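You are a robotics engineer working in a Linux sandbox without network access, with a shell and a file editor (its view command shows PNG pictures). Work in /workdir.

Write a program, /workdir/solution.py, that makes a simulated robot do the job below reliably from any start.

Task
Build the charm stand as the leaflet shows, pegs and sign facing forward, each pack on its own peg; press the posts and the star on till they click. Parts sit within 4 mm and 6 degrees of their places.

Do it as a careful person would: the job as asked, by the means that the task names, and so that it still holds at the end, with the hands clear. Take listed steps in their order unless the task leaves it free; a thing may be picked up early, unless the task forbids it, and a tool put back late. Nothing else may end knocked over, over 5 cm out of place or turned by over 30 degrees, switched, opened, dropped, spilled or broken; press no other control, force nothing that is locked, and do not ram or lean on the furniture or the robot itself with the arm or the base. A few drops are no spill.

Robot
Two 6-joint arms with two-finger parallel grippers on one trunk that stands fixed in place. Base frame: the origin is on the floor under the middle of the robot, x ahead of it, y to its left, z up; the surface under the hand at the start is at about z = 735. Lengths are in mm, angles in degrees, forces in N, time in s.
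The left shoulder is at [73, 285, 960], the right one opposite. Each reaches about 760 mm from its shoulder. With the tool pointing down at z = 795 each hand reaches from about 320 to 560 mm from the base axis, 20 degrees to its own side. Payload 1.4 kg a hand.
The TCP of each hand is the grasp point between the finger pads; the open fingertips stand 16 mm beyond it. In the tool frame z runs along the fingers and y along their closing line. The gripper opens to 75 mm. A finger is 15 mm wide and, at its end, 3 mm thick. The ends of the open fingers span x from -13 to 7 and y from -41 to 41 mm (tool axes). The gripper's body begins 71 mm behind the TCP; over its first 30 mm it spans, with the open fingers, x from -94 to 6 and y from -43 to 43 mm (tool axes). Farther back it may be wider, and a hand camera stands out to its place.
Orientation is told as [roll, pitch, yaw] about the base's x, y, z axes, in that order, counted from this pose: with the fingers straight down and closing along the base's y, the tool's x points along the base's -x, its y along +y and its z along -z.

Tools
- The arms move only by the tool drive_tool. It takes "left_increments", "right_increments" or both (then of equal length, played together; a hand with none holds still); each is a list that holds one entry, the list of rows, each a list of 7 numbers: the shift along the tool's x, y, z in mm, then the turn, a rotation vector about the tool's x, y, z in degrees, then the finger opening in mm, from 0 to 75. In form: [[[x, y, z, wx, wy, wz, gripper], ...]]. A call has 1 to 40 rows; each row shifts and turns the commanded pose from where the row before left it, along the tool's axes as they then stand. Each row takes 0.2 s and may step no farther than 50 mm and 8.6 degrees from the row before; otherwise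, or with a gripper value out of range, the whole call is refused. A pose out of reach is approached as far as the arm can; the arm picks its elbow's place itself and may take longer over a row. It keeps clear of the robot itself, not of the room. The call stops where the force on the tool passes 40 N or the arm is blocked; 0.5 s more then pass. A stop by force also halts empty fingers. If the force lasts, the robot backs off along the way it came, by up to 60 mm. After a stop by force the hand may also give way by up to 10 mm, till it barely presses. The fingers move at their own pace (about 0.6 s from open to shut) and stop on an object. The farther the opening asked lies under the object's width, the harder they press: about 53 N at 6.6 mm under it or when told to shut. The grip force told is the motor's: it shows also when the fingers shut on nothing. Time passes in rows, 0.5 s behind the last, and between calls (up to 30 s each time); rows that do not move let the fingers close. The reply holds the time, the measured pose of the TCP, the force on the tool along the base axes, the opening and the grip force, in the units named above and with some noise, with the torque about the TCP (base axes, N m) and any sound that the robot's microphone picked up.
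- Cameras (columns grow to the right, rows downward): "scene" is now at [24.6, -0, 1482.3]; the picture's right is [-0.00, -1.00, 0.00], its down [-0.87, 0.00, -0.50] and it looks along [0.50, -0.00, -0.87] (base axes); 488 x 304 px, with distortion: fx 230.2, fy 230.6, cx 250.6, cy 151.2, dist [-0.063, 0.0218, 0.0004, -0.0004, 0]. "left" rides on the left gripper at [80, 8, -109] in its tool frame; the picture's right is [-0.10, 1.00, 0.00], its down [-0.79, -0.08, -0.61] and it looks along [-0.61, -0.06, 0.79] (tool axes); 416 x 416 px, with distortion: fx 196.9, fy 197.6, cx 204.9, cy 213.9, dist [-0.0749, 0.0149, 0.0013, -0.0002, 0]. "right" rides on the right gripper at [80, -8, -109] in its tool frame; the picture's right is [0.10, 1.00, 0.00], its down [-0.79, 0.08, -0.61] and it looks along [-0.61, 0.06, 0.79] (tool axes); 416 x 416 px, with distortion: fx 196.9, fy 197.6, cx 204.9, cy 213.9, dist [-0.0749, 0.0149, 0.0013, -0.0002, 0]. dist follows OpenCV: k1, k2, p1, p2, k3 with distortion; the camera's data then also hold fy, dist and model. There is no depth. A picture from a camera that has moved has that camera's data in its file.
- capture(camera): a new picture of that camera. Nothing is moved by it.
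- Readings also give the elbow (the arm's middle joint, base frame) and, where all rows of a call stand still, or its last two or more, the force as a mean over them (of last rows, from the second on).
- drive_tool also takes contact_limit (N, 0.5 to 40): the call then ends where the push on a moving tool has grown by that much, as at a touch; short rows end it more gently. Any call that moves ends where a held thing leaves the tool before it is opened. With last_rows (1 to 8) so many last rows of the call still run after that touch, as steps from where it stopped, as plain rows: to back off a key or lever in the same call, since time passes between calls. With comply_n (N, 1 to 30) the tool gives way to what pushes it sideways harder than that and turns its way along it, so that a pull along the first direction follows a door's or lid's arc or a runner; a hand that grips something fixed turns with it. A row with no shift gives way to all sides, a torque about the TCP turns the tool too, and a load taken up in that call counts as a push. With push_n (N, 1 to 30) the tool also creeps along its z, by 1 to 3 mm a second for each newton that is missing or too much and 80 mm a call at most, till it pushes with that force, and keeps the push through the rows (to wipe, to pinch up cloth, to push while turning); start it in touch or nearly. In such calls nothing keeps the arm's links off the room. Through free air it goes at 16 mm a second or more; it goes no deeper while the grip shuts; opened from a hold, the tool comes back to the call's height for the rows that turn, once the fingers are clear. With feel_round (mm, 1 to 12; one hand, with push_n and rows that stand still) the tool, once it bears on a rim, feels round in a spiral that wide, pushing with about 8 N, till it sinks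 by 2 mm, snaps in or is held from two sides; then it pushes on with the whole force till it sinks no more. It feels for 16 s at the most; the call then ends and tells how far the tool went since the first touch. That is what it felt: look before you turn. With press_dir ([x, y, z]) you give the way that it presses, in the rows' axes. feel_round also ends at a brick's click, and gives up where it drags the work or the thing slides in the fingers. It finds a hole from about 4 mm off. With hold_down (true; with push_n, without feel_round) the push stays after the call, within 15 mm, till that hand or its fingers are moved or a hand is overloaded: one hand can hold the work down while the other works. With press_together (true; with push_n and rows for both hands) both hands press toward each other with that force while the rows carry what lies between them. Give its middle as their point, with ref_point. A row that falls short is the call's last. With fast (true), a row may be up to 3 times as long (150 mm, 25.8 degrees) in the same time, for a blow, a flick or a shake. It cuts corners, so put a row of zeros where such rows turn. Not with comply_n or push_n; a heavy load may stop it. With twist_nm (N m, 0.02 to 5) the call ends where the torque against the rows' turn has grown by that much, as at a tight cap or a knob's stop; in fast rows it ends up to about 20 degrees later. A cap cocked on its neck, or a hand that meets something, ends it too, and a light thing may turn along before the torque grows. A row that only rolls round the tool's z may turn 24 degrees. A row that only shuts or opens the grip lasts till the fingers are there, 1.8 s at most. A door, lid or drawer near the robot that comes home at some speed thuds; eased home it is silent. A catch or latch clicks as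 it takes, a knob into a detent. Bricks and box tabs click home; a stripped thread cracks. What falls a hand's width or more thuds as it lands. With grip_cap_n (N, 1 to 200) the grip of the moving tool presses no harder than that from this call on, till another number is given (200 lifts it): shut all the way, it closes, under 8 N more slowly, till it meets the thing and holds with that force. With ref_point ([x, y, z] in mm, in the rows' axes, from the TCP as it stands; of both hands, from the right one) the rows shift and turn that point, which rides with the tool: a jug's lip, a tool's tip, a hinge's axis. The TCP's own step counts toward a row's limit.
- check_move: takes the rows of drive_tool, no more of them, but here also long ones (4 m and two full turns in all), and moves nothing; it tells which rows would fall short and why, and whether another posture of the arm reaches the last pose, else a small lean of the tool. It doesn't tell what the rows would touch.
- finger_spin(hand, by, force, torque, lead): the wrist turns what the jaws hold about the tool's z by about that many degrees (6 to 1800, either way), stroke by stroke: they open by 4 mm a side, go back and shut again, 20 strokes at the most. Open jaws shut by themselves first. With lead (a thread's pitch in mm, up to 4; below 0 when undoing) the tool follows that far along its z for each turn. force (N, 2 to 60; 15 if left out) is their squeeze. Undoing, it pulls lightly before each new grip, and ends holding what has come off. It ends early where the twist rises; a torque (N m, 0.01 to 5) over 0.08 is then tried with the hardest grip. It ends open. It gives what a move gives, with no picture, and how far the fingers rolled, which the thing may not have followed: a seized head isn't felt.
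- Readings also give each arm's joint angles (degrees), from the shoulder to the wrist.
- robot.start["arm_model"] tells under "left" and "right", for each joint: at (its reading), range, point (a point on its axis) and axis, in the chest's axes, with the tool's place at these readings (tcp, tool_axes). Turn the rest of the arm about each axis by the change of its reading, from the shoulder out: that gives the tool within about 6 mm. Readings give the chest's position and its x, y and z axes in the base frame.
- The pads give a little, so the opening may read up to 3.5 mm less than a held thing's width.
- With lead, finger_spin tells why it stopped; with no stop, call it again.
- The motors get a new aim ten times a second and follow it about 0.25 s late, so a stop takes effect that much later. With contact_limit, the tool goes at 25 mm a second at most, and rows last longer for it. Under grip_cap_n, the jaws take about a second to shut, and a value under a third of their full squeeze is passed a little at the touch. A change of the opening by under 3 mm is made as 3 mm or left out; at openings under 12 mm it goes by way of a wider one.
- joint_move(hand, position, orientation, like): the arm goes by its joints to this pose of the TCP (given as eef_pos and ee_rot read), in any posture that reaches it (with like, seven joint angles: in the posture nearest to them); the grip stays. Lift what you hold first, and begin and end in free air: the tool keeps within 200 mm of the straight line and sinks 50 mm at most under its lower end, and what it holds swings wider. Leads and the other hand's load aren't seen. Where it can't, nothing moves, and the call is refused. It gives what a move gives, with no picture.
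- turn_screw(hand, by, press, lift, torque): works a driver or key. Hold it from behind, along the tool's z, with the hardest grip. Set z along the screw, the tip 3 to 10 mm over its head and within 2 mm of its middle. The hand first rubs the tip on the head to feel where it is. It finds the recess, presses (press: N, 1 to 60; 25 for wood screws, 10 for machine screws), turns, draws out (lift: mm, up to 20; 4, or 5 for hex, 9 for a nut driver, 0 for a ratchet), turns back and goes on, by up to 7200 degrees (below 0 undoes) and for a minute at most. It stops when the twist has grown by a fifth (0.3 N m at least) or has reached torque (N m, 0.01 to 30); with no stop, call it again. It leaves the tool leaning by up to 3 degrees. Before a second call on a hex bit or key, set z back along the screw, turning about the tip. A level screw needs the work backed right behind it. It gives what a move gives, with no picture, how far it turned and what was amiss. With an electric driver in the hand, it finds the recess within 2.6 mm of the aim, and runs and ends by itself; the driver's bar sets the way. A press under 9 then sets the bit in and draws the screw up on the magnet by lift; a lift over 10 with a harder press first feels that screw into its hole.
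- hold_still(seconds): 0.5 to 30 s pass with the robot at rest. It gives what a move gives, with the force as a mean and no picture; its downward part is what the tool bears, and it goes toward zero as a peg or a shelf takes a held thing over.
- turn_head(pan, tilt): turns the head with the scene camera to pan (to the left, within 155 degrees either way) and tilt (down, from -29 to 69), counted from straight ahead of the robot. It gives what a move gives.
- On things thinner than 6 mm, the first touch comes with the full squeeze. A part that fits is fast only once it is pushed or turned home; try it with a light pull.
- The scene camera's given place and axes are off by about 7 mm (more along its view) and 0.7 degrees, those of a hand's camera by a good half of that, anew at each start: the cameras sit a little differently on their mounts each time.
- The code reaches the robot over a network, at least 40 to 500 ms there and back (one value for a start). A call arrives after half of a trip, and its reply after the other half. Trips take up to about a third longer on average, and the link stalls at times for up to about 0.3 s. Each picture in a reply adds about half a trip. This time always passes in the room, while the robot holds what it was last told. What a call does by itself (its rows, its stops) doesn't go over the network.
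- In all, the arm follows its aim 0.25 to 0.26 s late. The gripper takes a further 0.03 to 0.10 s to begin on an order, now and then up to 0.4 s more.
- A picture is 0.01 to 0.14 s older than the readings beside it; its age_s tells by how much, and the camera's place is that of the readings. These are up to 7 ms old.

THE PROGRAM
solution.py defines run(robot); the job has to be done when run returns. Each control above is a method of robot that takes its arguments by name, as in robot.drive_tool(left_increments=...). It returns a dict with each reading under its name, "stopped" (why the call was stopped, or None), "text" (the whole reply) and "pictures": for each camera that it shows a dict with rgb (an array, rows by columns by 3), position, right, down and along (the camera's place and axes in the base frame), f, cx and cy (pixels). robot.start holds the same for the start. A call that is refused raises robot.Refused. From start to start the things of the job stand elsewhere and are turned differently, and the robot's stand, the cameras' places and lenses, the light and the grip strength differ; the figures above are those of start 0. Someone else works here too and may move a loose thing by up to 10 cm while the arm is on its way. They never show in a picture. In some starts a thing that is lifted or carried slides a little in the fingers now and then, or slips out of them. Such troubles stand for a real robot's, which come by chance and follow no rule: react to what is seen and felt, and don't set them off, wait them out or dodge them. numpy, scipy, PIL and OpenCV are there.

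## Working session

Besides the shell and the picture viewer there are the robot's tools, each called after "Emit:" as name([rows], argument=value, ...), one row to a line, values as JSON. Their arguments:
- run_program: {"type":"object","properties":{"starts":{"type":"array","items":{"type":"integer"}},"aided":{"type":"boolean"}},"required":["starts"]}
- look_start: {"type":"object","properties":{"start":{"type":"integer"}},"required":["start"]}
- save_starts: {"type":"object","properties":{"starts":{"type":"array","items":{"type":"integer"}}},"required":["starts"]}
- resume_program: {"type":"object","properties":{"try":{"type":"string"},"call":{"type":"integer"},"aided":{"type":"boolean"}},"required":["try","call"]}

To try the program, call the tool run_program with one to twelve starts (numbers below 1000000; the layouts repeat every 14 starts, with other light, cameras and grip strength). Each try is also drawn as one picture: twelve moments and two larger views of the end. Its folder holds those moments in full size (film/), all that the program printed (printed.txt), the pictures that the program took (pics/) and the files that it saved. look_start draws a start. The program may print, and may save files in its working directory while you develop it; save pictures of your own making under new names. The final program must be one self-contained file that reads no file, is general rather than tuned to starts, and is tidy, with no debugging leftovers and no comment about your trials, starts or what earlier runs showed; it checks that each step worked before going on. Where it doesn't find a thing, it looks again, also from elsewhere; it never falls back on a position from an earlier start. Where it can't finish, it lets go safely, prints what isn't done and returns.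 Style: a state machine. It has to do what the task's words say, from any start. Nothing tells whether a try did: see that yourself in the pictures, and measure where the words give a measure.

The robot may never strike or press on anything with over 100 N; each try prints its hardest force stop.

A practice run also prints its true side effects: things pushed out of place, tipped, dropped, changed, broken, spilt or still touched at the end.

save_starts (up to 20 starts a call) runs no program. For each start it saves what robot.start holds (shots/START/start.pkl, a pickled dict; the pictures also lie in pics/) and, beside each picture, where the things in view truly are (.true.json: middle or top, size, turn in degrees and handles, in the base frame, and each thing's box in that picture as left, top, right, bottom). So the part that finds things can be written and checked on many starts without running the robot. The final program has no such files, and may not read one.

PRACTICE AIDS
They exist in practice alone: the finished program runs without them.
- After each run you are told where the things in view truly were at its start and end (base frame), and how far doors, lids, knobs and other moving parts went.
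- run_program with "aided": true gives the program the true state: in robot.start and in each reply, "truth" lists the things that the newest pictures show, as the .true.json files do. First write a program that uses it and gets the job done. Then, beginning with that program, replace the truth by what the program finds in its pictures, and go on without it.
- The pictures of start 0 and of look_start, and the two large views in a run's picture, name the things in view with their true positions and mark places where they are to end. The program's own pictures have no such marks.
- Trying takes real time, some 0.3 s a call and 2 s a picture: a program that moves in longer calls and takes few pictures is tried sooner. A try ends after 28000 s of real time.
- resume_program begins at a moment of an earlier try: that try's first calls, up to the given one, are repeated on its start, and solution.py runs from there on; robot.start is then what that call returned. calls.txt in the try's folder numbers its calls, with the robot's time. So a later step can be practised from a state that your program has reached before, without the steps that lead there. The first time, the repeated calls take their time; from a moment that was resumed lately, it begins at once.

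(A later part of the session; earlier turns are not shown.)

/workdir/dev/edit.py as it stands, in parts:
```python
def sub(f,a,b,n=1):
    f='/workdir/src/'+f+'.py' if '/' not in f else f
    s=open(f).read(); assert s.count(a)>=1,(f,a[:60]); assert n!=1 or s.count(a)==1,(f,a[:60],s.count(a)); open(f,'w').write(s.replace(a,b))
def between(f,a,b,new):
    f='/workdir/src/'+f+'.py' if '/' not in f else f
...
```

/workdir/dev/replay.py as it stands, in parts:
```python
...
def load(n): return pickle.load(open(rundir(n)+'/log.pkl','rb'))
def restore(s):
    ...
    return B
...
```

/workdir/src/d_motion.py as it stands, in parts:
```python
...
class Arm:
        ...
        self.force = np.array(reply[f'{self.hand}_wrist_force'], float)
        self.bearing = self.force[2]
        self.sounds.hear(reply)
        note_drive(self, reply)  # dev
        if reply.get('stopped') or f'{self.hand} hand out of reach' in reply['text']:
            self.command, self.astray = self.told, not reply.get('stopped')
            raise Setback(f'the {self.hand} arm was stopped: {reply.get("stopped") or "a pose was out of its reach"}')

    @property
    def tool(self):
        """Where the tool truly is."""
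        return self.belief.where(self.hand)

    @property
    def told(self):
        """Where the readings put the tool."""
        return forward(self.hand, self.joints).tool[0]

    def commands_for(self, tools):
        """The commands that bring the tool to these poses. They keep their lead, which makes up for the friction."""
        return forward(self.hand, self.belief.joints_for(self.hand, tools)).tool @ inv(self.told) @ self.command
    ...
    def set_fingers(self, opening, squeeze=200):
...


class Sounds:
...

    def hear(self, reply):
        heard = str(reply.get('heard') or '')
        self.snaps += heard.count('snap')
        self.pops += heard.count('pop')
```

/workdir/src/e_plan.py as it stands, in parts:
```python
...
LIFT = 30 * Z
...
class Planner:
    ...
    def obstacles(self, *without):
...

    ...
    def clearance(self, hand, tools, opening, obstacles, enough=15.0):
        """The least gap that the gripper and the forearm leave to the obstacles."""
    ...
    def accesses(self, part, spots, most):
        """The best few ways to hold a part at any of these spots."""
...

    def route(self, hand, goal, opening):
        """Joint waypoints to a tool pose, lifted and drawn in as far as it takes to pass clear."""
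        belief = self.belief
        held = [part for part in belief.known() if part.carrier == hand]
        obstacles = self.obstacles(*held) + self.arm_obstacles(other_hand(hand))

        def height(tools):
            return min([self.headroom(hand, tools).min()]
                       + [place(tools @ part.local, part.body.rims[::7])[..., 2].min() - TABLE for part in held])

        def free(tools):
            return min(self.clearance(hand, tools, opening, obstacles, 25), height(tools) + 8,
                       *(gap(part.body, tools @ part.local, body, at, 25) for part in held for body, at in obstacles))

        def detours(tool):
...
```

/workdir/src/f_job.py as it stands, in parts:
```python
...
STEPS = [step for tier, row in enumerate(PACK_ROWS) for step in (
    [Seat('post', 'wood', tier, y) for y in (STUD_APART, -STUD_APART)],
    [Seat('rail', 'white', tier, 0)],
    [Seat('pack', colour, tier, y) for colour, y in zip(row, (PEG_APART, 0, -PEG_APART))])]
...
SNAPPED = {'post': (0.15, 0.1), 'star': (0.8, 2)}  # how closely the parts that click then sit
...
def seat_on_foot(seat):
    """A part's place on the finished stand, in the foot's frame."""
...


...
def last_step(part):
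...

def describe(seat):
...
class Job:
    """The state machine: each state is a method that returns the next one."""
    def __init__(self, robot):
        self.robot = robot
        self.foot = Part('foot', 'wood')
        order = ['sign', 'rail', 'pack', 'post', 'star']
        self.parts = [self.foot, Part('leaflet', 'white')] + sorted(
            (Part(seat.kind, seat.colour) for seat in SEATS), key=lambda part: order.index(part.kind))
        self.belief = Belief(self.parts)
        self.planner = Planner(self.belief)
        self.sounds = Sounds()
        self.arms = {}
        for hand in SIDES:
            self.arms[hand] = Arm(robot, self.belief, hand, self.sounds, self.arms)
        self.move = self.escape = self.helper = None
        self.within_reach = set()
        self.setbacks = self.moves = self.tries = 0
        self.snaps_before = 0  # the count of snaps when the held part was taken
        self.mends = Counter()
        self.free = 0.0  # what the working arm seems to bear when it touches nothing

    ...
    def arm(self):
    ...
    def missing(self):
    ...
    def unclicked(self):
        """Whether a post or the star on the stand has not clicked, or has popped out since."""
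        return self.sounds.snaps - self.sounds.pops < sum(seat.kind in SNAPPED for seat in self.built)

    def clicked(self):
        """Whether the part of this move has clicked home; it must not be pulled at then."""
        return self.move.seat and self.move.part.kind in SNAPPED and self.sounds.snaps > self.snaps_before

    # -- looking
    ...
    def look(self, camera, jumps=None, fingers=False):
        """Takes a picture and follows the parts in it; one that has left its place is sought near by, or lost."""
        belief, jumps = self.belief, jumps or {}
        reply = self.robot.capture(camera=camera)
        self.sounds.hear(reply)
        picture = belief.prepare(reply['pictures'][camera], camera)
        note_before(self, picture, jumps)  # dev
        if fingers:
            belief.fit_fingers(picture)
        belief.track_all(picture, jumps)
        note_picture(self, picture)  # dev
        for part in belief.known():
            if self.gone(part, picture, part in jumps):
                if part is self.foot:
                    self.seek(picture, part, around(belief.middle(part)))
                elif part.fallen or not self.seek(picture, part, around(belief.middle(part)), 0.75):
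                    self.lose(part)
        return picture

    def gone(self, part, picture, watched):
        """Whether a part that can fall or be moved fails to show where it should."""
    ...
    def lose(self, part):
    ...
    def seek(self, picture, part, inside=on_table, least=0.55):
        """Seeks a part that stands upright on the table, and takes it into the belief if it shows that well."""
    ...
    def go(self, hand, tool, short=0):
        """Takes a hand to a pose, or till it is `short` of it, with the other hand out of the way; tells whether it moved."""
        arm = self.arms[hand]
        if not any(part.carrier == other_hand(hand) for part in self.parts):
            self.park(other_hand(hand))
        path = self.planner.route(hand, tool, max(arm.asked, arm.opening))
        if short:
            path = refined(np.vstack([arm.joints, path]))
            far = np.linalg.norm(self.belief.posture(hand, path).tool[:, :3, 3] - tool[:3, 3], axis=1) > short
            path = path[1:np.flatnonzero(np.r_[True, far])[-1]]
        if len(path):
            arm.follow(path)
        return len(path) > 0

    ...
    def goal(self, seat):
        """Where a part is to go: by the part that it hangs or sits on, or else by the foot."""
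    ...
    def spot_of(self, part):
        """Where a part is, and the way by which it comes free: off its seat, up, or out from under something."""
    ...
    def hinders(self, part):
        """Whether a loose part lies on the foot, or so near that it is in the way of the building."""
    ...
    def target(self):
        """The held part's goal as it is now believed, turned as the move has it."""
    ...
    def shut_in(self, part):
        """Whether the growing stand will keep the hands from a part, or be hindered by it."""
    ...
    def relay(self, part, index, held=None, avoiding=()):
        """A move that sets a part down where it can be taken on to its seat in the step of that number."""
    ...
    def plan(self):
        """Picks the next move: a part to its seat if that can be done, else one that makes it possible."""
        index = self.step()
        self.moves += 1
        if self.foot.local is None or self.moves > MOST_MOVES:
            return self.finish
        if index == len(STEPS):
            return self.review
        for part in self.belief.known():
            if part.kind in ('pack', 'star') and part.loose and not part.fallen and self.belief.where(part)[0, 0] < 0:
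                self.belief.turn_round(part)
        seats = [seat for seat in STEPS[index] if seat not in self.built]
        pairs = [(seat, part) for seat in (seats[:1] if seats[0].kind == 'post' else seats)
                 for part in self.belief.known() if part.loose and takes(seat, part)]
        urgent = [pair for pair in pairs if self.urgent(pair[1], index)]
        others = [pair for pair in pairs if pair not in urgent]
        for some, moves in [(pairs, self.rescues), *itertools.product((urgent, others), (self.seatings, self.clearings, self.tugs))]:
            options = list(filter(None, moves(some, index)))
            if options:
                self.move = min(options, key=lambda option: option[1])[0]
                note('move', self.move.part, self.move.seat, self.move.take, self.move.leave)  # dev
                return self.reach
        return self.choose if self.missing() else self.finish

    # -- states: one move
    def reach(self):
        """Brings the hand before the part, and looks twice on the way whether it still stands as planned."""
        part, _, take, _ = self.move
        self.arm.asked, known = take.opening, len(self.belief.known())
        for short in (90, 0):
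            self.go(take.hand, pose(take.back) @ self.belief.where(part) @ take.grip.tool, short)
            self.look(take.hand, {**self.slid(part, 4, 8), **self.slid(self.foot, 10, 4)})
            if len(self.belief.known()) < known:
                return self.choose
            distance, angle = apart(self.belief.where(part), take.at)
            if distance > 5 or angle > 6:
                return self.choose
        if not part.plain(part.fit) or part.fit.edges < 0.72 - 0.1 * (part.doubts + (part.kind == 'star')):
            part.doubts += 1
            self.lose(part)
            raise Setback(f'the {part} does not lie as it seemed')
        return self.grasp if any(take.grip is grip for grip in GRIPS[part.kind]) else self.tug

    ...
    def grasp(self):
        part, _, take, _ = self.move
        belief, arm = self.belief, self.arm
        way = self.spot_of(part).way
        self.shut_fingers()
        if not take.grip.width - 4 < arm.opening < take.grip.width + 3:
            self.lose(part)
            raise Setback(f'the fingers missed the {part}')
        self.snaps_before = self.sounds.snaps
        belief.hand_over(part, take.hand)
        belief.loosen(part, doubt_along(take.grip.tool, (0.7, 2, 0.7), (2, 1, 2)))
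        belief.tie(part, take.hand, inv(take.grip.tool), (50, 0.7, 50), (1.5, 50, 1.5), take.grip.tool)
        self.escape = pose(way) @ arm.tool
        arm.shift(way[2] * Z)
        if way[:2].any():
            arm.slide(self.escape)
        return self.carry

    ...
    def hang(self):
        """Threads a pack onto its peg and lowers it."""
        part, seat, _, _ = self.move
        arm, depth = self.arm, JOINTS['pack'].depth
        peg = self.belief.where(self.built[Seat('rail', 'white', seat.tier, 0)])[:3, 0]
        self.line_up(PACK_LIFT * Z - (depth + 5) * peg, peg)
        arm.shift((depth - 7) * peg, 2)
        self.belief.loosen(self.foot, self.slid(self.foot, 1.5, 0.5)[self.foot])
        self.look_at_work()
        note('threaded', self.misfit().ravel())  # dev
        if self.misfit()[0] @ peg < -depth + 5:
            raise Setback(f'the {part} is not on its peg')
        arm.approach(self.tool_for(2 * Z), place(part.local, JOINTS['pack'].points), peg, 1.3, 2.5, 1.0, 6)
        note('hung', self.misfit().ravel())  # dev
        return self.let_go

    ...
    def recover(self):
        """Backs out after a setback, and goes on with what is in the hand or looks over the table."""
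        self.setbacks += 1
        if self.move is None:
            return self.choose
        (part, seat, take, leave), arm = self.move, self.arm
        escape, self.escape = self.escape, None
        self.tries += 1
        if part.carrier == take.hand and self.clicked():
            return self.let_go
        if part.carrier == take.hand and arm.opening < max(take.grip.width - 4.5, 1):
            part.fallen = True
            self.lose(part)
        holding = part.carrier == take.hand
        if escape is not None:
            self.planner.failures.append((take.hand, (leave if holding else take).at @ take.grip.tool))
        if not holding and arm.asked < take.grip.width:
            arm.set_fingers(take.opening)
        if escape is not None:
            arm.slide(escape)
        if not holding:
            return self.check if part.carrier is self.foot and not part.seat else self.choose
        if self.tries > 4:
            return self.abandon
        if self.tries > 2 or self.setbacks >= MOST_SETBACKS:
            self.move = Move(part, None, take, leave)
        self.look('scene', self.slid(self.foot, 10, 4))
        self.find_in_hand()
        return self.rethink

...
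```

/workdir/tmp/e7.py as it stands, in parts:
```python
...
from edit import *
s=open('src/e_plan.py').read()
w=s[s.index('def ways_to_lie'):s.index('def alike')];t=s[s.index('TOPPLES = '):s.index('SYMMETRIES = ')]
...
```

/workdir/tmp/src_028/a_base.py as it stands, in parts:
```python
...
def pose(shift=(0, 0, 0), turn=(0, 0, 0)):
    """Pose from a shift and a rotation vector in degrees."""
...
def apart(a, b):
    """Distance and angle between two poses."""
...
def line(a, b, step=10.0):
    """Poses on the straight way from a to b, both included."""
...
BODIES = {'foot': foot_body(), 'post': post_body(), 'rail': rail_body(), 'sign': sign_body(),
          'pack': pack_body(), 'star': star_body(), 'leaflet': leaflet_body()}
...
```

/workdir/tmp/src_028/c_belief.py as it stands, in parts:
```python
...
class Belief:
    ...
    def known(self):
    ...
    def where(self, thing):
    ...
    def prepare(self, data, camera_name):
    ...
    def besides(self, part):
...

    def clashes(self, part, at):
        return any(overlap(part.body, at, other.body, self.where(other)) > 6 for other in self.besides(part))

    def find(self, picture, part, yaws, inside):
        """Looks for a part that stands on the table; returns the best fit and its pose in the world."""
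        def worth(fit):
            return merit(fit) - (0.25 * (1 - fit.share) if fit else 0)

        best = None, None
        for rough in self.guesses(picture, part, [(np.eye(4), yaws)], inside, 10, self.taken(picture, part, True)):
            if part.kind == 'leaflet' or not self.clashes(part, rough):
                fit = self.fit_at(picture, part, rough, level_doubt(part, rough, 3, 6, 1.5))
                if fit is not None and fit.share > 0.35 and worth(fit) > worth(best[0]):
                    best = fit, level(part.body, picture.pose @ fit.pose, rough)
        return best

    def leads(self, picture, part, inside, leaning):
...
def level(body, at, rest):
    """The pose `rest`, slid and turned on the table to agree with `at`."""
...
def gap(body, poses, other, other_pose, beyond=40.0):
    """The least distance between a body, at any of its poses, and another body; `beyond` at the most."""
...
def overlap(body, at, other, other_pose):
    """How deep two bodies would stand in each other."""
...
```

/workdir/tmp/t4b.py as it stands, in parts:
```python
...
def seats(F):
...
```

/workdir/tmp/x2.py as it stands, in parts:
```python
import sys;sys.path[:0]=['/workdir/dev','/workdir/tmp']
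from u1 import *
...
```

```bash
cd /workdir; cp -r src tmp/src_030; cat > tmp/e1.py <<'E'
import sys;sys.path.insert(0,'/workdir/dev')
from edit import *
# 1. twins on one place
sub('src/c_belief.py','''                if fit is not None and fit.share > 0.35 and worth(fit) > worth(best[0]):
                    best = fit, level(part.body, picture.pose @ fit.pose, rough)
''','''                if fit is not None and fit.share > 0.35 and worth(fit) > worth(best[0]):
                    at = level(part.body, picture.pose @ fit.pose, rough)
                    best = best if self.clashes(part, at, 3) else (fit, at)
''')
sub('src/c_belief.py','''            if part.kind == 'leaflet' or not self.clashes(part, rough):''','''            if not self.clashes(part, rough):''')
sub('src/c_belief.py','''    def clashes(self, part, at):
        return any(overlap(part.body, at, other.body, self.where(other)) > 6 for other in self.besides(part))
''','''    def clashes(self, part, at, depth=6):
        return part.kind != 'leaflet' and any(overlap(part.body, at, other.body, self.where(other)) > depth
                                              for other in self.besides(part))

    def doubled(self, part):
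        """Whether a loose part has been mistaken for another one of its kind."""
        return part.loose and any(overlap(part.body, self.where(part), other.body, self.where(other)) > 6
                                  for other in self.besides(part) if other.kind == part.kind != 'pack')
''')
sub('src/f_job.py','''            if self.gone(part, picture, part in jumps):''','''            if self.gone(part, picture, part in jumps) or belief.doubled(part):''')
sub('src/f_job.py','''        return self.choose if self.missing() else self.finish
''','''        print(f'There seems to be no way to go on with the {describe(seats[0])}; looking again.')
        self.setbacks += 4
        for part in {part for _, part in pairs}:
            self.lose(part)
        return self.choose
''')
# 2. no post through another one's place
sub('src/e_plan.py','''    def route(self, hand, goal, opening):
        """Joint waypoints to a tool pose, lifted and drawn in as far as it takes to pass clear."""
''','''    def route(self, hand, goal, opening, shunned=()):
        """Joint waypoints to a tool pose, lifted and drawn in as far as it takes to pass clear.

        What the hand holds also keeps away from the `shunned` poses.
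        """
''')
sub('src/e_plan.py','''                       *(gap(part.body, tools @ part.local, body, at, 25) for part in held for body, at in obstacles))
''','''                       *(gap(part.body, tools @ part.local, body, at, 25) for part in held for body, at in obstacles),
                       *(np.linalg.norm((tools @ part.local - at)[:, :3, 3], axis=1).min() - 4
                         for part in held for at in shunned))
''')
sub('src/f_job.py','''        path = self.planner.route(hand, tool, max(arm.asked, arm.opening))
''','''        catches = [self.goal(seat) for part in self.parts if part.carrier == hand and part.kind in SNAPPED
                   for seat in SEATS if takes(seat, part) and seat not in self.built]
        path = self.planner.route(hand, tool, max(arm.asked, arm.opening), catches)
''')
sub('src/f_job.py','''        self.snaps_before = 0  # the count of snaps when the held part was taken''','''        self.clicks_before = 0  # how many parts had clicked when the held one was taken''')
sub('src/f_job.py','''        return self.sounds.snaps - self.sounds.pops < sum''','''        return self.sounds.clicks < sum''')
sub('src/f_job.py','''        return self.move.seat and self.move.part.kind in SNAPPED and self.sounds.snaps > self.snaps_before
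''','''        part, seat, _, _ = self.move
        return (seat and part.kind in SNAPPED and self.sounds.clicks > self.clicks_before
                and apart(self.belief.where(part), self.goal(seat))[0] < 12)
''')
sub('src/f_job.py','''        self.snaps_before = self.sounds.snaps''','''        self.clicks_before = self.sounds.clicks''')
sub('src/d_motion.py','''    def hear(self, reply):''','''    @property
    def clicks(self):
        return self.snaps - self.pops

    def hear(self, reply):''')
# 3. narrow the fingers before the way; remember failed ways
sub('src/f_job.py','''        self.arm.asked, known = take.opening, len(self.belief.known())
''','''        if take.opening < self.arm.opening - 3:
            self.arm.set_fingers(take.opening)
        self.arm.asked, known = take.opening, len(self.belief.known())
''')
sub('src/f_job.py','''        if escape is not None:
            self.planner.failures.append((take.hand, (leave if holding else take).at @ take.grip.tool))
''','''        self.planner.failures.append((take.hand, (leave if holding else take).at @ take.grip.tool))
''')
E
python3 tmp/e1.py; cat src/a_base.py | sed -n 1,140p
```

```text
"""Builds the charm stand: posts, rails, packs, sign and star, in the leaflet's order.

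A Kalman filter holds the errors of the arms and cameras and the pose of every part. It is fed by
fitting the parts' edges to each picture. Grips and paths are planned against that belief, and a
state machine takes each part through pick, seat and check.

Lengths are in mm and angles in degrees; a twist is a shift and a rotation vector in radians.
A part's frame has its origin under its middle, x to its back, y to the robot's left and z up.
"""
import itertools
from collections import Counter, namedtuple

import cv2
import numpy as np
from scipy.linalg import block_diag
from scipy.spatial import ConvexHull
from scipy.spatial.transform import Rotation

TABLE = 735.0
DEG = np.pi / 180
X, Y, Z = np.eye(3)


# ---------------------------------------------------------------- geometry

def pose(shift=(0, 0, 0), turn=(0, 0, 0)):
    """Pose from a shift and a rotation vector in degrees."""
    m = np.eye(4)
    m[:3, :3] = cv2.Rodrigues(np.asarray(turn, float) * DEG)[0]
    m[:3, 3] = shift
    return m


def frame(x, y, z, origin=(0, 0, 0)):
    m = np.eye(4)
    m[:3] = np.array([x, y, z, origin], float).T
    return m


def inv(m):
    return np.linalg.inv(m)


def place(m, points):
    """Points under one pose or a stack of poses."""
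    points = np.asarray(points, float)
    shift = m[..., :3, 3] if points.ndim == 1 else m[..., None, :3, 3]
    return points @ np.swapaxes(m[..., :3, :3], -1, -2) + shift


def unit(v):
    return v / np.maximum(np.linalg.norm(v, axis=-1, keepdims=True), 1e-9)


def twisted(m, twist):
    return m @ pose(twist[:3], twist[3:] / DEG)


def twist_between(a, b):
    d = inv(a) @ b
    return np.r_[d[:3, 3], Rotation.from_matrix(d[:3, :3]).as_rotvec()]


def apart(a, b):
    """Distance and angle between two poses."""
    twist = twist_between(a, b)
    return np.linalg.norm(twist[:3]), np.linalg.norm(twist[3:]) / DEG


def line(a, b, step=10.0):
    """Poses on the straight way from a to b, both included."""
    twist = twist_between(a, b)
    count = int(max(np.linalg.norm(twist[:3]), 150 * np.linalg.norm(twist[3:])) / step) + 2
    return np.array([twisted(a, twist * t) for t in np.linspace(0, 1, count)])


def adjoint(m):
    r = m[:3, :3]
    return np.block([[r, np.cross(m[:3, 3], r.T).T], [np.zeros((3, 3)), r]])


def spread(shift, turn):
    """Covariance of a twist from its standard deviations in mm and degrees."""
    return np.diag(np.r_[np.ones(3) * shift, np.ones(3) * turn * DEG] ** 2)


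def yaw_of(m):
    return np.arctan2(m[1, 0] - m[0, 1], m[0, 0] + m[1, 1]) / DEG


def turns_about(axis, angles):
    return Rotation.from_rotvec(np.outer(angles, axis) * DEG).as_matrix()


# ---------------------------------------------------------------- arm kinematics

SIDES = {'left': 1, 'right': -1}
JOINT_LOW = np.array([-148, -88, 14, -88, 2, -118.0])
JOINT_HIGH = np.array([173, 118, 175, 88, 178, 118.0])
JOINT_ZERO = np.array([0, 0, 90, 0, 90, 0.0])
LINK_MASSES = [(1.24, (80, 0, 1092)), (0.85, (200, 0, 1278)), (0.46, (385, 0, 1290)),
               (0.35, (410, 0, 1288)), (0.65, (485, 0, 1280))]
FINGERS_DOWN = frame(-X, Y, -Z)

Posture = namedtuple('Posture', 'tool points axes weight')


def other_hand(hand):
    return 'right' if hand == 'left' else 'left'


def refined(waypoints):
    """The same way through the joints' space, in steps of two degrees at the most."""
    return np.vstack([waypoints[:1]] + [np.linspace(a, b, int(abs(b - a).max() / 2) + 2)[1:]
                                        for a, b in zip(waypoints, waypoints[1:])])


def forward(hand, joints):
    """Tool pose, joint axes and gravity torques (N m) for rows of joint angles."""
    side = SIDES[hand]
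    joints = np.atleast_2d(joints)
    across = 300 * side * Y
    pivots = np.array([(60, 0, 919), (80, 0, 960), (80, 0, 1224), (325, 0, 1284), (399, 0, 1284),
                       (434, 0, 1284)]) + across
    link = np.tile(np.eye(4), (len(joints), 1, 1))
    points, axes, links = [], [], []
    for pivot, axis, angles in zip(pivots, (-side * Z, Y, Y, Y, side * Z, -side * X), (joints - JOINT_ZERO).T):
        points.append(place(link, pivot))
        axes.append(link[:, :3, :3] @ axis)
        step = np.tile(np.eye(4), (len(joints), 1, 1))
        step[:, :3, :3] = turns_about(axis, angles)
        step[:, :3, 3] = pivot - step[:, :3, :3] @ pivot
        link = link @ step
        links.append(link)
    points, axes = np.stack(points, 1), np.stack(axes, 1)
    weight = np.zeros((len(joints), 6))
    for i, (mass, centre) in enumerate(LINK_MASSES, 2):
        lever = place(links[i - 1], centre + across)[:, None] - points[:, :i]
        weight[:, :i] += (np.cross(lever, -9.81e-3 * mass * Z) * axes[:, :i]).sum(2)
    return Posture(link @ frame(-Z, Y, X, np.array([565.3, 0, 1240]) + across), points, axes, weight)
```

```bash
cd /workdir; cat > tmp/e2.py <<'E'
import sys;sys.path.insert(0,'/workdir/dev')
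from edit import *
between('src/f_job.py','    def shut_in(self, part):','    def relay(self, part','''    def shut_in(self, part):
        """Whether the growing stand will keep the hands from a part, or be hindered by it."""
        def easy(take):
            tool = take.at @ take.grip.tool
            way = line(tool, pose(take.back + LIFT) @ tool)
            return take.cost < 5 and self.planner.clearance(take.hand, way, take.opening, stand) > 14

        if part not in self.within_reach:
            near = gap(part.body, self.belief.where(part), self.foot.body, self.belief.where(self.foot), 150) < 150
            spot = self.spot_of(part)._replace(obstacles=self.obstacles_at(last_step(part), part))
            stand = self.stand_at(last_step(part))
            if near and (self.hinders(part) or not any(map(easy, self.planner.accesses(part, [spot], 8)))):
                return True
            self.within_reach.add(part)
        return False

''')
between('src/f_job.py','    def obstacles_at(self, index, part):','    def target(self):','''    def stand_at(self, index):
        """What will be built on the foot when the step of that number comes."""
        return [(BODIES[seat.kind], self.belief.where(self.foot) @ seat_on_foot(seat)) for step in STEPS[:index] for seat in step]

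    def obstacles_at(self, index, part):
        """All that will stand round a part when the step of that number comes."""
        used = [other for other in self.belief.known() if other.seat or other.loose and last_step(other) < index]
        return self.planner.obstacles(part, *used) + self.stand_at(index)

''')
E
python3 tmp/e2.py; sed -n '/def stand_at/,/def target/p' src/f_job.py; cat dev/edit.py
```

```text
    def stand_at(self, index):
        """What will be built on the foot when the step of that number comes."""
        return [(BODIES[seat.kind], self.belief.where(self.foot) @ seat_on_foot(seat)) for step in STEPS[:index] for seat in step]

    def obstacles_at(self, index, part):
        """All that will stand round a part when the step of that number comes."""
        used = [other for other in self.belief.known() if other.seat or other.loose and last_step(other) < index]
        return self.planner.obstacles(part, *used) + self.stand_at(index)

    def target(self):
def sub(f,a,b,n=1):
    f='/workdir/src/'+f+'.py' if '/' not in f else f
    s=open(f).read(); assert s.count(a)>=1,(f,a[:60]); assert n!=1 or s.count(a)==1,(f,a[:60],s.count(a)); open(f,'w').write(s.replace(a,b))
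def between(f,a,b,new):
    f='/workdir/src/'+f+'.py' if '/' not in f else f
    s=open(f).read(); assert s.count(a)==1,(a,s.count(a)); i=s.index(a); j=s.index(b,i+1); open(f,'w').write(s[:i]+new+s[j:])
```

```bash
cd /workdir; cat > tmp/e2.py <<'E'
import sys;sys.path.insert(0,'/workdir/dev')
from edit import *
between('src/f_job.py','    def stand_at(self, index):','    def target(self):','''    def stand_at(self, index):
        """What will be on the foot when the step of that number comes."""
        foot, built = self.belief.where(self.foot), self.built
        return [(part.body, self.belief.where(part)) for part in built.values()] + [
            (BODIES[seat.kind], foot @ seat_on_foot(seat)) for step in STEPS[:index] for seat in step if seat not in built]

    def obstacles_at(self, index, part):
        """All that will stand round a part when the step of that number comes."""
        used = [other for other in self.belief.known() if other.seat or other.loose and last_step(other) < index]
        return self.planner.obstacles(part, *used) + self.stand_at(index)

''')
E
python3 tmp/e2.py; (python3 tmp/t4.py "range(0,7)" > tmp/o1.txt 2>&1 &  python3 tmp/t4.py "range(7,14)" > tmp/o2.txt 2>&1; wait); cat tmp/o1.txt tmp/o2.txt | cut -c1-600
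```

```text
0 57s built 14 missing [] RELAY red pack@4 r w18 p22 y89 c1.2>[ 510. -360.] 0 c1.1 | RELAY yellow pack@5 r w40 p7 y-8 c1.4>[ 285. -225.] -59 c1.4 | RELAY green pack@11 r w40 p0 y4 c1.2>[ 285. -405.] -59 c1.2 | sign l w5 p52 y-7 c3.1>c5.3
1 48s built 14 missing [] RELAY yellow pack@5 r w40 p0 y4 c1.4>[ 285. -180.] -59 c1.2 | RELAY pink pack@11 r w18 p22 y-85 c1.1>[ 330. -315.] 40 c1.1
2 47s built 14 missing [] RELAY red pack@4 r w40 p7 y-2 c1.6>[285. -90.] -59 c0.9 | RELAY yellow pack@5 r w40 p7 y-6 c0.9>[ 285. -225.] -59 c0.9
3 43s built 14 missing [] RELAY star@0 l w8 p45 y-65 c0.5>[285. -90.] -59 c0.5 | RELAY yellow pack@5 r w40 p7 y8 c0.9>[ 285. -180.] -59 c0.9
4 59s built 14 missing [] RELAY star@0 r w8 p37 y64 c0.2>[285.  45.] 59 c0.3 | RELAY yellow pack@5 r w18 p22 y86 c1.1>[ 465. -270.] -59 c1.1 | RELAY pink pack@11 r w40 p0 y-14 c1.2>[ 285. -225.] -59 c1.2 | sign l w5 p52 y26 c3.1>c4.5
5 35s built 14 missing [] sign l w5 p45 y-3 c3.3>c5.1
6 24s built 14 missing [] 
7 44s built 14 missing [] RELAY yellow pack@0 l w40 p37 y-15 c0.1>[ 330. -135.] -59 c0.1 | RELAY star@0 l w8 p37 y-64 c0.2>[330.  45.] -40 c0.2 | RELAY red pack@5 r w40 p14 y-4 c1.0>[ 330. -135.] -59 c0.7 | RELAY post@6 r w22 p22 y-7 c0.1>[ 330. -180.] 40 c0.1 | sign l w5 p52 y5 c3.1>c4.7
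8 36s built 14 missing [] sign l w5 p45 y-5 c3.3>c5.1
9 37s built 14 missing [] sign l w5 p52 y26 c3.1>c4.5
10 48s built 14 missing [] RELAY yellow pack@5 r w40 p0 y35 c1.2>[ 285. -180.] -59 c1.2 | sign l w5 p52 y-4 c3.1>c5.3
11 52s built 14 missing [] RELAY star@0 r w8 p29 y75 c1.3>[ 600. -135.] -40 c0.0 | RELAY green pack@10 r w40 p0 y26 c1.2>[ 285. -360.] -59 c1.2 | RELAY pink pack@11 r w18 p22 y-76 c1.1>[ 330. -315.] 40 c1.1
12 35s built 14 missing [] RELAY star@0 r w32 p30 y-14 c0.5>[555. -90.] 0 c0.5
13 39s built 14 missing [] RELAY star@0 r w32 p45 y14 c2.0>[330. -90.] -40 c1.0 | sign l w5 p37 y11 c3.6>c4.7
```

```bash
cd /workdir; cat > tmp/x3.py <<'E'
import sys;sys.path[:0]=['/workdir/dev','/workdir/tmp']
from u1 import *
import t4
from f_job import *
np.set_printoptions(precision=0,suppress=True,linewidth=200)
e=[e for e in load('30:57') if e['kind']=='pic'][0]
B=restore(e['before']);J=Job.__new__(Job);J.belief=B;J.parts=B.parts;J.foot=B.foot;J.within_reach=set()
d=dict(e['data']);d['rgb']=cv2.imdecode(d['rgb'],1)
pic=B.prepare(d,'scene')
for p in B.parts:
    ok=J.seek(pic,p)
    if p.kind=='post' or not ok: print(p,ok,ok and (B.where(p)[:3,3],p.fit[2:]))
E
python3 tmp/x3.py; sed -n 140,368p src/a_base.py
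```

```text
post True (array([ 518., -243.,  735.]), (np.float64(0.8096230302456453), np.float32(0.99460465), np.float64(1.0)))
post True (array([ 578., -273.,  735.]), (np.float64(0.830956562627362), np.float32(0.97266257), np.float64(0.8734752427695585)))
post True (array([ 610., -421.,  735.]), (np.float64(0.7633473608483456), np.float32(0.96831894), np.float64(1.0)))
post True (array([ 598., -372.,  735.]), (np.float64(0.7591537961793212), np.float32(0.97308105), np.float64(1.0)))
    return Posture(link @ frame(-Z, Y, X, np.array([565.3, 0, 1240]) + across), points, axes, weight)


def inverse(hand, tools):
    """Joint angles for a stack of tool poses; the elbow is straight where a pose is out of reach."""
    side = SIDES[hand]
    tools = np.reshape(tools, (-1, 4, 4))
    x, z = tools[:, :3, 0], tools[:, :3, 2]
    wrist = tools[:, :3, 3] - 166.3 * z - 44 * x - (60, 300 * side, 960)
    azimuth = np.arctan2(wrist[:, 1], wrist[:, 0])
    out = np.c_[np.cos(azimuth), np.sin(azimuth), 0 * azimuth]
    left = np.cross(Z, out)
    swing = np.arcsin(np.clip((z * left).sum(1), -1, 1))
    pitch = np.arctan2(-z[:, 2], (z * out).sum(1))
    under = -out * np.sin(pitch)[:, None] - Z * np.cos(pitch)[:, None]
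    roll = np.arctan2((x * np.cross(z, under)).sum(1), (x * under).sum(1))
    ahead = np.hypot(wrist[:, 0], wrist[:, 1]) - 20 - 74 * np.cos(pitch)
    above = wrist[:, 2] + 74 * np.sin(pitch)
    upper, fore = 264.0, np.hypot(245, 60)
    bend = np.arccos(np.clip((ahead ** 2 + above ** 2 - upper ** 2 - fore ** 2) / (2 * upper * fore), -1, 1))
    shoulder = np.arctan2(ahead, above) - np.arctan2(fore * np.sin(bend), upper + fore * np.cos(bend))
    elbow = bend + np.arctan2(60, 245)
    flex = (pitch - shoulder - elbow + 1.5 * np.pi) % (2 * np.pi) - np.pi
    return np.c_[-side * azimuth, shoulder, elbow, flex, np.pi / 2 + side * swing, -side * roll] / DEG


def joint_room(joints):
    """Degrees left to the nearest joint limit; a nearly straight elbow counts as one."""
    room = np.minimum(joints - JOINT_LOW, JOINT_HIGH - joints)
    room[..., 2] = np.minimum(room[..., 2], (joints[..., 2] - JOINT_LOW[2] - 8) / 2)
    return room.min(-1)


# ---------------------------------------------------------------- bodies

FRONT = frame(-Y, Z, -X)
MOST_PLANES = 14


def rectangle(a, b, x=0.0, y=0.0):
    return np.array([(-a, -b), (a, -b), (a, b), (-a, b)]) / 2 + (x, y)


def circle(radius, count=12):
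    angles = np.arange(count) * 2 * np.pi / count
    return np.c_[np.cos(angles), np.sin(angles)] * radius * 1.017


def at_height(outline, z):
    return np.c_[outline, np.full(len(outline), z)]


class Body:
    """Convex pieces, with the edges and the spots of colour that a camera can find on them."""

    def __init__(self):
        self.pieces, self.corners, self.rims, self.edges, self.spots = [], [], [], [], []

    def edge(self, a, b, normal, other_normal, rounded=False):
        self.edges.append(np.r_[a, b, normal, other_normal, rounded])

    def loft(self, low, high):
        """A convex piece between two outlines with as many corners each."""
        corners = np.r_[low, high]
        planes = np.unique(ConvexHull(corners).equations.round(4), axis=0)
        self.pieces.append(np.resize(planes, (MOST_PLANES, 4)))
        self.corners.append(corners)
        for a, b in zip(np.r_[low, high, low], np.r_[np.roll(low, 1, 0), np.roll(high, 1, 0), high]):
            self.rims.append(np.linspace(a, b, int(np.linalg.norm(b - a) / 6) + 2))
        return self

    def block(self, outline, low, high, where=np.eye(4)):
        return self.loft(place(where, at_height(outline, low)), place(where, at_height(outline, high)))

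    def prism(self, outline, low, high, where=np.eye(4), rounded=False, based=True, cuts=None):
        """A piece whose edges show; `based` tells whether those round its base do, and `cuts` are its convex parts."""
        outline = np.array(outline, float)
        sides = np.roll(outline, -1, 0) - outline
        normals = unit(at_height(sides[:, ::-1] * (1, -1), 0)) @ where[:3, :3].T
        bottom, top = place(where, at_height(outline, low)), place(where, at_height(outline, high))
        for i, normal in enumerate(normals):
            j = (i + 1) % len(outline)
            if based:
                self.edge(bottom[i], bottom[j], normal, -where[:3, 2])
            self.edge(top[i], top[j], normal, where[:3, 2])
            self.edge(bottom[i], top[i], normal, normals[i - 1], rounded)
        for corners in cuts or [range(len(outline))]:
            self.block(outline[list(corners)], low, high, where)
        return self

    def outline(self, outline, where):
        """The border of a label or a hole in a face."""
        corners = place(where, at_height(outline, 0))
        for a, b in zip(corners, np.roll(corners, 1, 0)):
            self.edge(a, b, where[:3, 2], where[:3, 2])
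        return self

    def colour(self, xs, ys, zs):
        """A grid of points inside the body that show its colour from any side."""
        self.spots += list(itertools.product(xs, ys, zs))
        return self

    def done(self):
        self.pieces, self.edges, self.spots = np.array(self.pieces), np.array(self.edges), np.array(self.spots, float)
        self.rims = np.unique(np.vstack(self.rims).round(2), axis=0)
        self.centre = (self.rims.min(0) + self.rims.max(0)) / 2
        points = np.random.default_rng(0).uniform(self.rims.min(0), self.rims.max(0), (400, 3))
        self.filling = points[self.distance(points) < 0][:50]
        self.radius = np.linalg.norm(self.rims - self.centre, axis=1).max()
        return self

    def resting(self, turn):
        """The pose in which it lies on a level top when turned over like that."""
        return pose(-place(pose(turn=turn), self.rims)[:, 2].min() * Z, turn)

    def distance(self, points):
        """How far points in the body's frame lie outside it (at least)."""
        return (np.tensordot(points, self.pieces[..., :3], (-1, -1)) + self.pieces[..., 3]).max(-1).min(-1)


def joined(members):
    """One body from bodies and their poses; the first gives the spots."""
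    whole = Body()
    for body, at in members:
        whole.pieces += list(body.pieces @ inv(at))
        whole.corners += [place(at, corners) for corners in body.corners]
        whole.rims.append(place(at, body.rims))
        a, b, normal, other_normal, rounded = np.split(body.edges, [3, 6, 9, 12], 1)
        whole.edges += list(np.c_[place(at, a), place(at, b), normal @ at[:3, :3].T, other_normal @ at[:3, :3].T, rounded])
    whole.spots = list(place(members[0][1], members[0][0].spots))
    return whole.done()


FOOT_TOP, STUD_BACK, STUD_APART = 18.0, 22.0, 112.0
POST_SHOULDER, POST_TOP, RAIL_TOP, SIGN_TOP = 66.0, 94.0, 14.0, 36.0
PEG_APART, PEG_HEIGHT, PEG_TIP, PEG_RADIUS = 66.0, 9.0, -53.0, 2.3
HOLE_TOP = 61.2


def foot_body():
    body = Body().prism(rectangle(98.7, 259), 0, 17.3).colour((-35, 0, 35), np.linspace(-115, 115, 7), [12])
    for side in (-1, 1):
        body.prism(rectangle(10, 10, STUD_BACK, side * STUD_APART), 17.3, 30.8)
    return body.done()


def post_body():
    body = Body().prism(rectangle(21.8, 21.8), 0, 65.8).prism(rectangle(10, 10), 65.8, 92.5)
    return body.colour((-5, 5), (-5, 5), (8, 24, 42, 58)).colour([0], [0], (74, 86)).done()


def rail_body():
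    body = Body().prism(rectangle(22, 250), 0, RAIL_TOP).colour((-3, 3), np.linspace(-94, 94, 9), [10])
    for side in (-1, 1):
        body.outline(rectangle(11.4, 11.4, 0, side * STUD_APART), pose(RAIL_TOP * Z))
        body.outline(rectangle(11.4, 11.4, 0, side * STUD_APART), pose(turn=180 * X))
    for y in (-PEG_APART, 0, PEG_APART):
        body.prism(circle(PEG_RADIUS), 11, -PEG_TIP, pose((0, y, PEG_HEIGHT)) @ FRONT, rounded=True, based=False)
    return body.done()


def sign_body():
    body = Body().prism(rectangle(20, 250), 0, SIGN_TOP).prism(circle(2.7), SIGN_TOP, 43.7, rounded=True)
    return body.colour([0], np.linspace(-115, 115, 9), (6, 31)).done()


def pack_body():
    tab = [(-20, 42), (20, 42), (20, 61), (15, 66), (-15, 66), (-20, 61)]
    hole = [(-5.7, 48), (5.7, 48), (8.7, 52.5), (0, HOLE_TOP), (-8.7, 52.5)]
    body = Body().prism(rectangle(18, 40), 0, 42).prism(tab, -1.3, 1.3, FRONT)
    for face in (np.eye(4), pose(turn=180 * Z)):
        body.outline(rectangle(34, 34, 0, 21.2), face @ pose(-9 * X) @ FRONT).outline(hole, face @ pose(-1.3 * X) @ FRONT)
    return body.colour([0], (-14, 14), (46, 53, 60)).colour((-5, 5), (-12, 0, 12), [41]).colour([0], [0], [21]).done()


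def star_body():
    angles = np.pi / 2 + np.arange(10) * np.pi / 5
    star = np.c_[np.cos(angles), np.sin(angles)] * np.tile([17, 9.2], 5)[:, None] + (0, 21.5)
    points = [(tip - 5, tip - 1, tip, tip + 1) for tip in range(0, 10, 2)]
    body = Body().prism(circle(10), 0, 11.7, rounded=True).prism(star, -4, 4, FRONT, cuts=points)
    return body.colour([0], (-6, 0, 6), (5, 16, 24)).colour([0], [0], [31]).done()


def leaflet_body():
    sheet = pose(turn=27 * Y) @ FRONT
    body = Body().outline(rectangle(420, 297, 0, 148.5), sheet)
    body.block([(0, 0), (193, 0), (135, 264.6)], -210, 210, frame(X, Z, -Y))
    body.spots = list(place(sheet, [(u, v, 0) for u in np.linspace(-195, 195, 7) for v in np.linspace(15, 280, 6)]))
    return body.done()


BODIES = {'foot': foot_body(), 'post': post_body(), 'rail': rail_body(), 'sign': sign_body(),
          'pack': pack_body(), 'star': star_body(), 'leaflet': leaflet_body()}
TOPPLES = {'post': [90 * Y], 'pack': [90 * Y, 90 * X], 'rail': [180 * X, 90 * Y], 'sign': [90 * Y, -90 * Y],
           'star': [103 * Y, 77 * X, 90 * Y]}
PLATFORM = Body().block(rectangle(120, 880, 108), TABLE, 852).done()
TRUNKS = {hand: Body().block(rectangle(136, 896, 108), TABLE, 860).block(circle(70) + (60, 300 * side), 860, 1080).done()
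          for hand, side in SIDES.items()}  # what the robot keeps a hand out of, going by its readings

CAMERA_MOUNTS = {'left': pose((80.4, 7.8, -109.3), (-28.45, -31.39, 91.76)),
                 'right': pose((80.3, -7.8, -109.6), (-30.56, -27.74, 81.1))}
FINGER_OUTLINES = [[(6.4, 2.6, 16.0), (6.6, 7.4, -12.3), (6.8, 23.7, -51.8)],
                   [(-3.8, -0.05, 16.1), (-17.2, -0.2, 0.4), (-62.3, 3.1, -48.0)]]
FINGER_SECTIONS = [(16, -3.8, 2.6), (-12.3, -29, 7.4), (-52, -66, 24), (-71, -90, 28)]
GRIPPERS = {}


def gripper_body(hand, opening):
    """Fingers, housing, wrist and camera in the tool's frame."""
    key = hand, round(opening)
    if key not in GRIPPERS:
        body = Body()
        for side in (-1, 1):
            def outward(points):
                return (np.array(points, float) + key[1] / 2 * Y) * (1, side, 1)

            sections = [outward([(6.5, 0, z), (6.5, thick, z), (back, thick, z), (back, 0, z)])
                        for z, back, thick in FINGER_SECTIONS]
            for low, high in zip(sections, sections[1:]):
                body.loft(low, high)
            for outline in map(outward, FINGER_OUTLINES):
                for a, b in zip(outline, outline[1:]):
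                    body.edge(a + 0.1 * (b - a), b - 0.1 * (b - a), X, -X)
        body.block(rectangle(101, 88, -44), -103, -69)
        body.block(circle(36, 8) - (44, 0), -225, -103)
        body.block(rectangle(26, 26), -24, -0.5, CAMERA_MOUNTS[hand])
        body.block(rectangle(100, 20, 35, 4 * SIDES[hand]), -130, -110)
        GRIPPERS[key] = body.done()
    return GRIPPERS[key]
```

```bash
cd /workdir; sed -n 1,150p src/b_vision.py; cat dev/build.py
```

```text
from a_base import *  # dev


# ---------------------------------------------------------------- pictures

# Each colour is a stretch in (log red/green, log blue/green), counted from the mat's colour.
COLOURS = {'mat': [(0.03, -0.04), (-0.08, 0.1)], 'white': [(0.11, -0.14), (0.15, -0.19)],
           'wood': [(0.23, -0.33), (0.42, -0.66)], 'gold': [(0.24, -0.48), (0.36, -1.0)],
           'yellow': [(0.28, -0.65), (0.42, -2.0)], 'red': [(0.85, 0.02), (1.9, 0.2)],
           'pink': [(0.32, -0.03), (0.75, 0.08)], 'purple': [(0.22, 0.2), (0.55, 0.65)],
           'blue': [(-0.24, 0.26), (-0.9, 0.65)], 'teal': [(-0.25, -0.13), (-1.0, -0.14)],
           'green': [(-0.14, -0.33), (-0.7, -0.8)]}
DIRECTIONS = 12

Marks = namedtuple('Marks', 'points along edge weight spots share')
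Fit = namedtuple('Fit', 'pose covariance edges colour share')


class Picture:
    """One camera picture, with its lens and the maps that models are scored on."""

    def __init__(self, data):
        self.focal = np.array([data['f'], data.get('fy', data['f'])])
        self.middle = np.array([data['cx'], data['cy']])
        self.lens = np.array(data['dist'], float)
        u, _, v = np.linalg.svd(np.array([data['right'], data['down'], data['along']]).T)
        self.given = frame(*(u @ v).T, data['position'])
        rgb = np.asarray(data['rgb'], np.float32)
        self.size = np.array(rgb.shape[1::-1])
        self.light = 255 * (rgb / 255) ** 2.2
        self.log = np.log(rgb + 10)
        self.chroma = cv2.GaussianBlur(self.log[..., [0, 2]] - self.log[..., [1]], (0, 0), 0.6)
        self.camera = self.pose = self.arms = self.mat = None  # the belief fills these in
        self.maps = {}

    def project(self, points):
        depth = np.maximum(points[..., 2], 1e-3)
        x, y = points[..., 0] / depth, points[..., 1] / depth
        r2 = np.minimum(x * x + y * y, 4)
        k1, k2, p1, p2, k3 = self.lens
        gain = 1 + r2 * (k1 + r2 * (k2 + r2 * k3))
        return np.stack([x * gain + 2 * p1 * x * y + p2 * (r2 + 2 * x * x),
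                         y * gain + p1 * (r2 + 2 * y * y) + 2 * p2 * x * y], -1) * self.focal + self.middle

    def on_plane(self, camera, pixels, z):
        """Where the pixels' rays meet the level plane at that height; far away if they don't."""
        flat = (np.asarray(pixels, float) - self.middle) / self.focal
        rays = at_height(cv2.undistortPoints(flat[:, None], np.eye(3), self.lens)[:, 0], 1) @ camera[:3, :3].T
        return camera[:3, 3] + rays * (abs(camera[2, 3] - z) / np.maximum(-rays[:, 2], 1e-3))[:, None]

    def shows(self, points):
        pixels = self.project(points)
        return (points[:, 2] > 20) & (pixels > 4).all(1) & (pixels < self.size - 5).all(1)

    def covered(self, things):
        """A mask of the pixels that bodies at their poses in the world take up."""
        mask = np.zeros(self.size[::-1], np.uint8)
        for body, at in things:
            for corners in body.corners:
                points = place(inv(self.pose) @ at, corners)
                if points[:, 2].min() > 10:
                    cv2.fillConvexPoly(mask, cv2.convexHull(np.int32(self.project(points).round())), 1)
        return mask > 0

    def lookup(self, layers, pixels, layer=0, outside=0.25):
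        at = np.round(pixels).astype(int)
        inside = (at >= 0).all(-1) & (at < self.size).all(-1)
        at = np.clip(at, 0, self.size - 1)
        return np.where(inside, layers[layer, at[..., 1], at[..., 0]], outside)

    def edge_maps(self, blur):
        """For each direction, how clearly an edge lies across it (0 to 1)."""
        if 'edges' not in self.maps:
            grey = self.log.mean(2, keepdims=True)
            smooth = cv2.GaussianBlur(0.6 * grey + 1.6 * (self.log - grey), (0, 0), 0.7)
            dx, dy = cv2.Sobel(smooth, -1, 1, 0) / 8, cv2.Sobel(smooth, -1, 0, 1) / 8
            xx, xy, yy = (dx * dx).sum(2), (dx * dy).sum(2), (dy * dy).sum(2)
            self.maps['edges'] = []
            for angle in np.arange(DIRECTIONS, dtype=np.float32) * np.float32(np.pi / DIRECTIONS):
                c, s = np.cos(angle), np.sin(angle)
                power = np.maximum(xx * c * c + 2 * xy * c * s + yy * s * s, 0)
                power *= (power / (xx + yy + 1e-9)) ** 6
                self.maps['edges'].append(power / (power + 0.035 ** 2))
        if blur not in self.maps:
            layers = np.array([cv2.GaussianBlur(layer, (0, 0), blur) for layer in self.maps['edges']])
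            self.maps[blur] = np.minimum(layers * (1 + blur ** 2 / 2) ** 0.5, 1)
        return self.maps[blur]

    def colour_map(self, colour, blur=0.5):
        """How well each pixel agrees with a colour, against the colour that suits it best (0 to 1)."""
        if 'misfits' not in self.maps:
            chroma, misfits = self.chroma - self.mat.astype(np.float32), {}
            for name, ends in COLOURS.items():
                a, b = np.float32(ends)
                t = np.clip((chroma - a) @ (b - a) / ((b - a) @ (b - a)), 0, 1)
                misfits[name] = np.linalg.norm(chroma - a - t[..., None] * (b - a), axis=2)
            least = np.min(list(misfits.values()), 0)
            self.maps['misfits'] = {name: misfit - least for name, misfit in misfits.items()}
        if (colour, blur) not in self.maps:
            agreement = np.exp(-(self.maps['misfits'][colour] / 0.09) ** 2)
            self.maps[colour, blur] = cv2.GaussianBlur(agreement, (0, 0), blur)[None]
        return self.maps[colour, blur]

    def patches(self, colour, taken):
        """A mask of where a colour shows outside the mask `taken`, with labels and other small gaps filled."""
        shown = (self.colour_map(colour, 1.0)[0] > 0.45) & ~taken
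        return (cv2.morphologyEx(np.uint8(shown), cv2.MORPH_CLOSE, np.ones((9, 9))) > 0) & ~taken

    def nearest_edges(self, pixels, normals, reach):
        """Offset along each normal to the edge found there, and that edge's contrast."""
        steps = np.arange(-reach - 1, reach + 1.01, 0.5)
        profile = 0
        for aside in (-1, 0, 1):
            at = (pixels + aside * normals[:, ::-1] * (-1, 1))[:, None] + normals[:, None] * steps[:, None]
            profile = profile + cv2.remap(self.light, np.float32(at), None, cv2.INTER_CUBIC,
                                          borderMode=cv2.BORDER_REPLICATE) / 3
        slope = np.linalg.norm(profile[:, 3:] - profile[:, :-3], axis=2) / 1.5
        slope = slope / np.sqrt(np.maximum(profile.mean((1, 2)), 8) / 60)[:, None]
        steps = (steps[3:] + steps[:-3])[1:-1] / 2
        before, here, after = slope[:, :-2], slope[:, 1:-1], slope[:, 2:]
        merit = ((here >= before) & (here > after)) * np.minimum(here, 15) * np.exp(-0.5 * (steps / (0.6 * reach)) ** 2)
        best = np.arange(len(pixels)), merit.argmax(1)
        a, b, c = before[best], here[best], after[best]
        found = merit[best] > 0
        return found * (steps[best[1]] + 0.25 * (a - c) / np.minimum(a - 2 * b + c, -1e-6)), found * b


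def screens(body, seen_from, grow=0.0):
    """A body's pieces as planes in a camera's frame, for telling what they hide."""
    planes = body.pieces @ inv(seen_from)
    planes[..., 3] -= grow
    return planes


def hidden(points, planes):
    if not len(planes) or not len(points):
        return np.zeros(len(points), bool)
    rate = np.tensordot(points, planes[..., :3], (1, 2))
    crossing = -planes[..., 3] / np.where(abs(rate) < 1e-9, 1e-9, rate)
    enter = np.where(rate < 0, crossing, 0).max(2)
    leave = np.where(rate >= 0, crossing, 1).min(2)
    return (np.maximum(enter, 0) < np.minimum(leave, 1)).any(1)


def visible_marks(picture, body, seen, others, step):
    """Points on the body's edges, `step` pixels apart, and its spots, as far as the camera sees them."""
    a, b, normal, other_normal, rounded = np.split(body.edges, [3, 6, 9, 12], 1)
    view = inv(seen)[:3, 3] - (a + b) / 2
    facing, other_facing = (normal * view).sum(1), (other_normal * view).sum(1)
    outline = facing * other_facing < 0
"""python3 dev/build.py [final] [extra.py]"""
import sys,glob,re
final='final' in sys.argv
out=[]
for f in sorted(glob.glob('/workdir/src/[a-z]_*.py')):
    dedent=None
    for l in open(f).read().split('\n'):
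        if re.match(r'from [a-z]_\w+ import \*',l): continue
        if final and l.rstrip().endswith('# dev'):
            if l.strip().startswith('try:'): dedent=True
            if l.strip().startswith('finally:'): dedent=None
            continue
        out.append(l[4:] if final and dedent else l)
s=re.sub(r'\n{4,}','\n\n\n','\n'.join(out)).rstrip()+'\n'
if not final:
    s+=open('/workdir/dev/notes_hook.py').read()
    for a in sys.argv[1:]: s+='\n'+open(a).read()
open('/workdir/solution.py','w').write(s);compile(s,'solution.py','exec');print(len(s.split('\n')),'lines')
```

```bash
cd /workdir; python3 dev/build.py
```

```text
2669 lines
```

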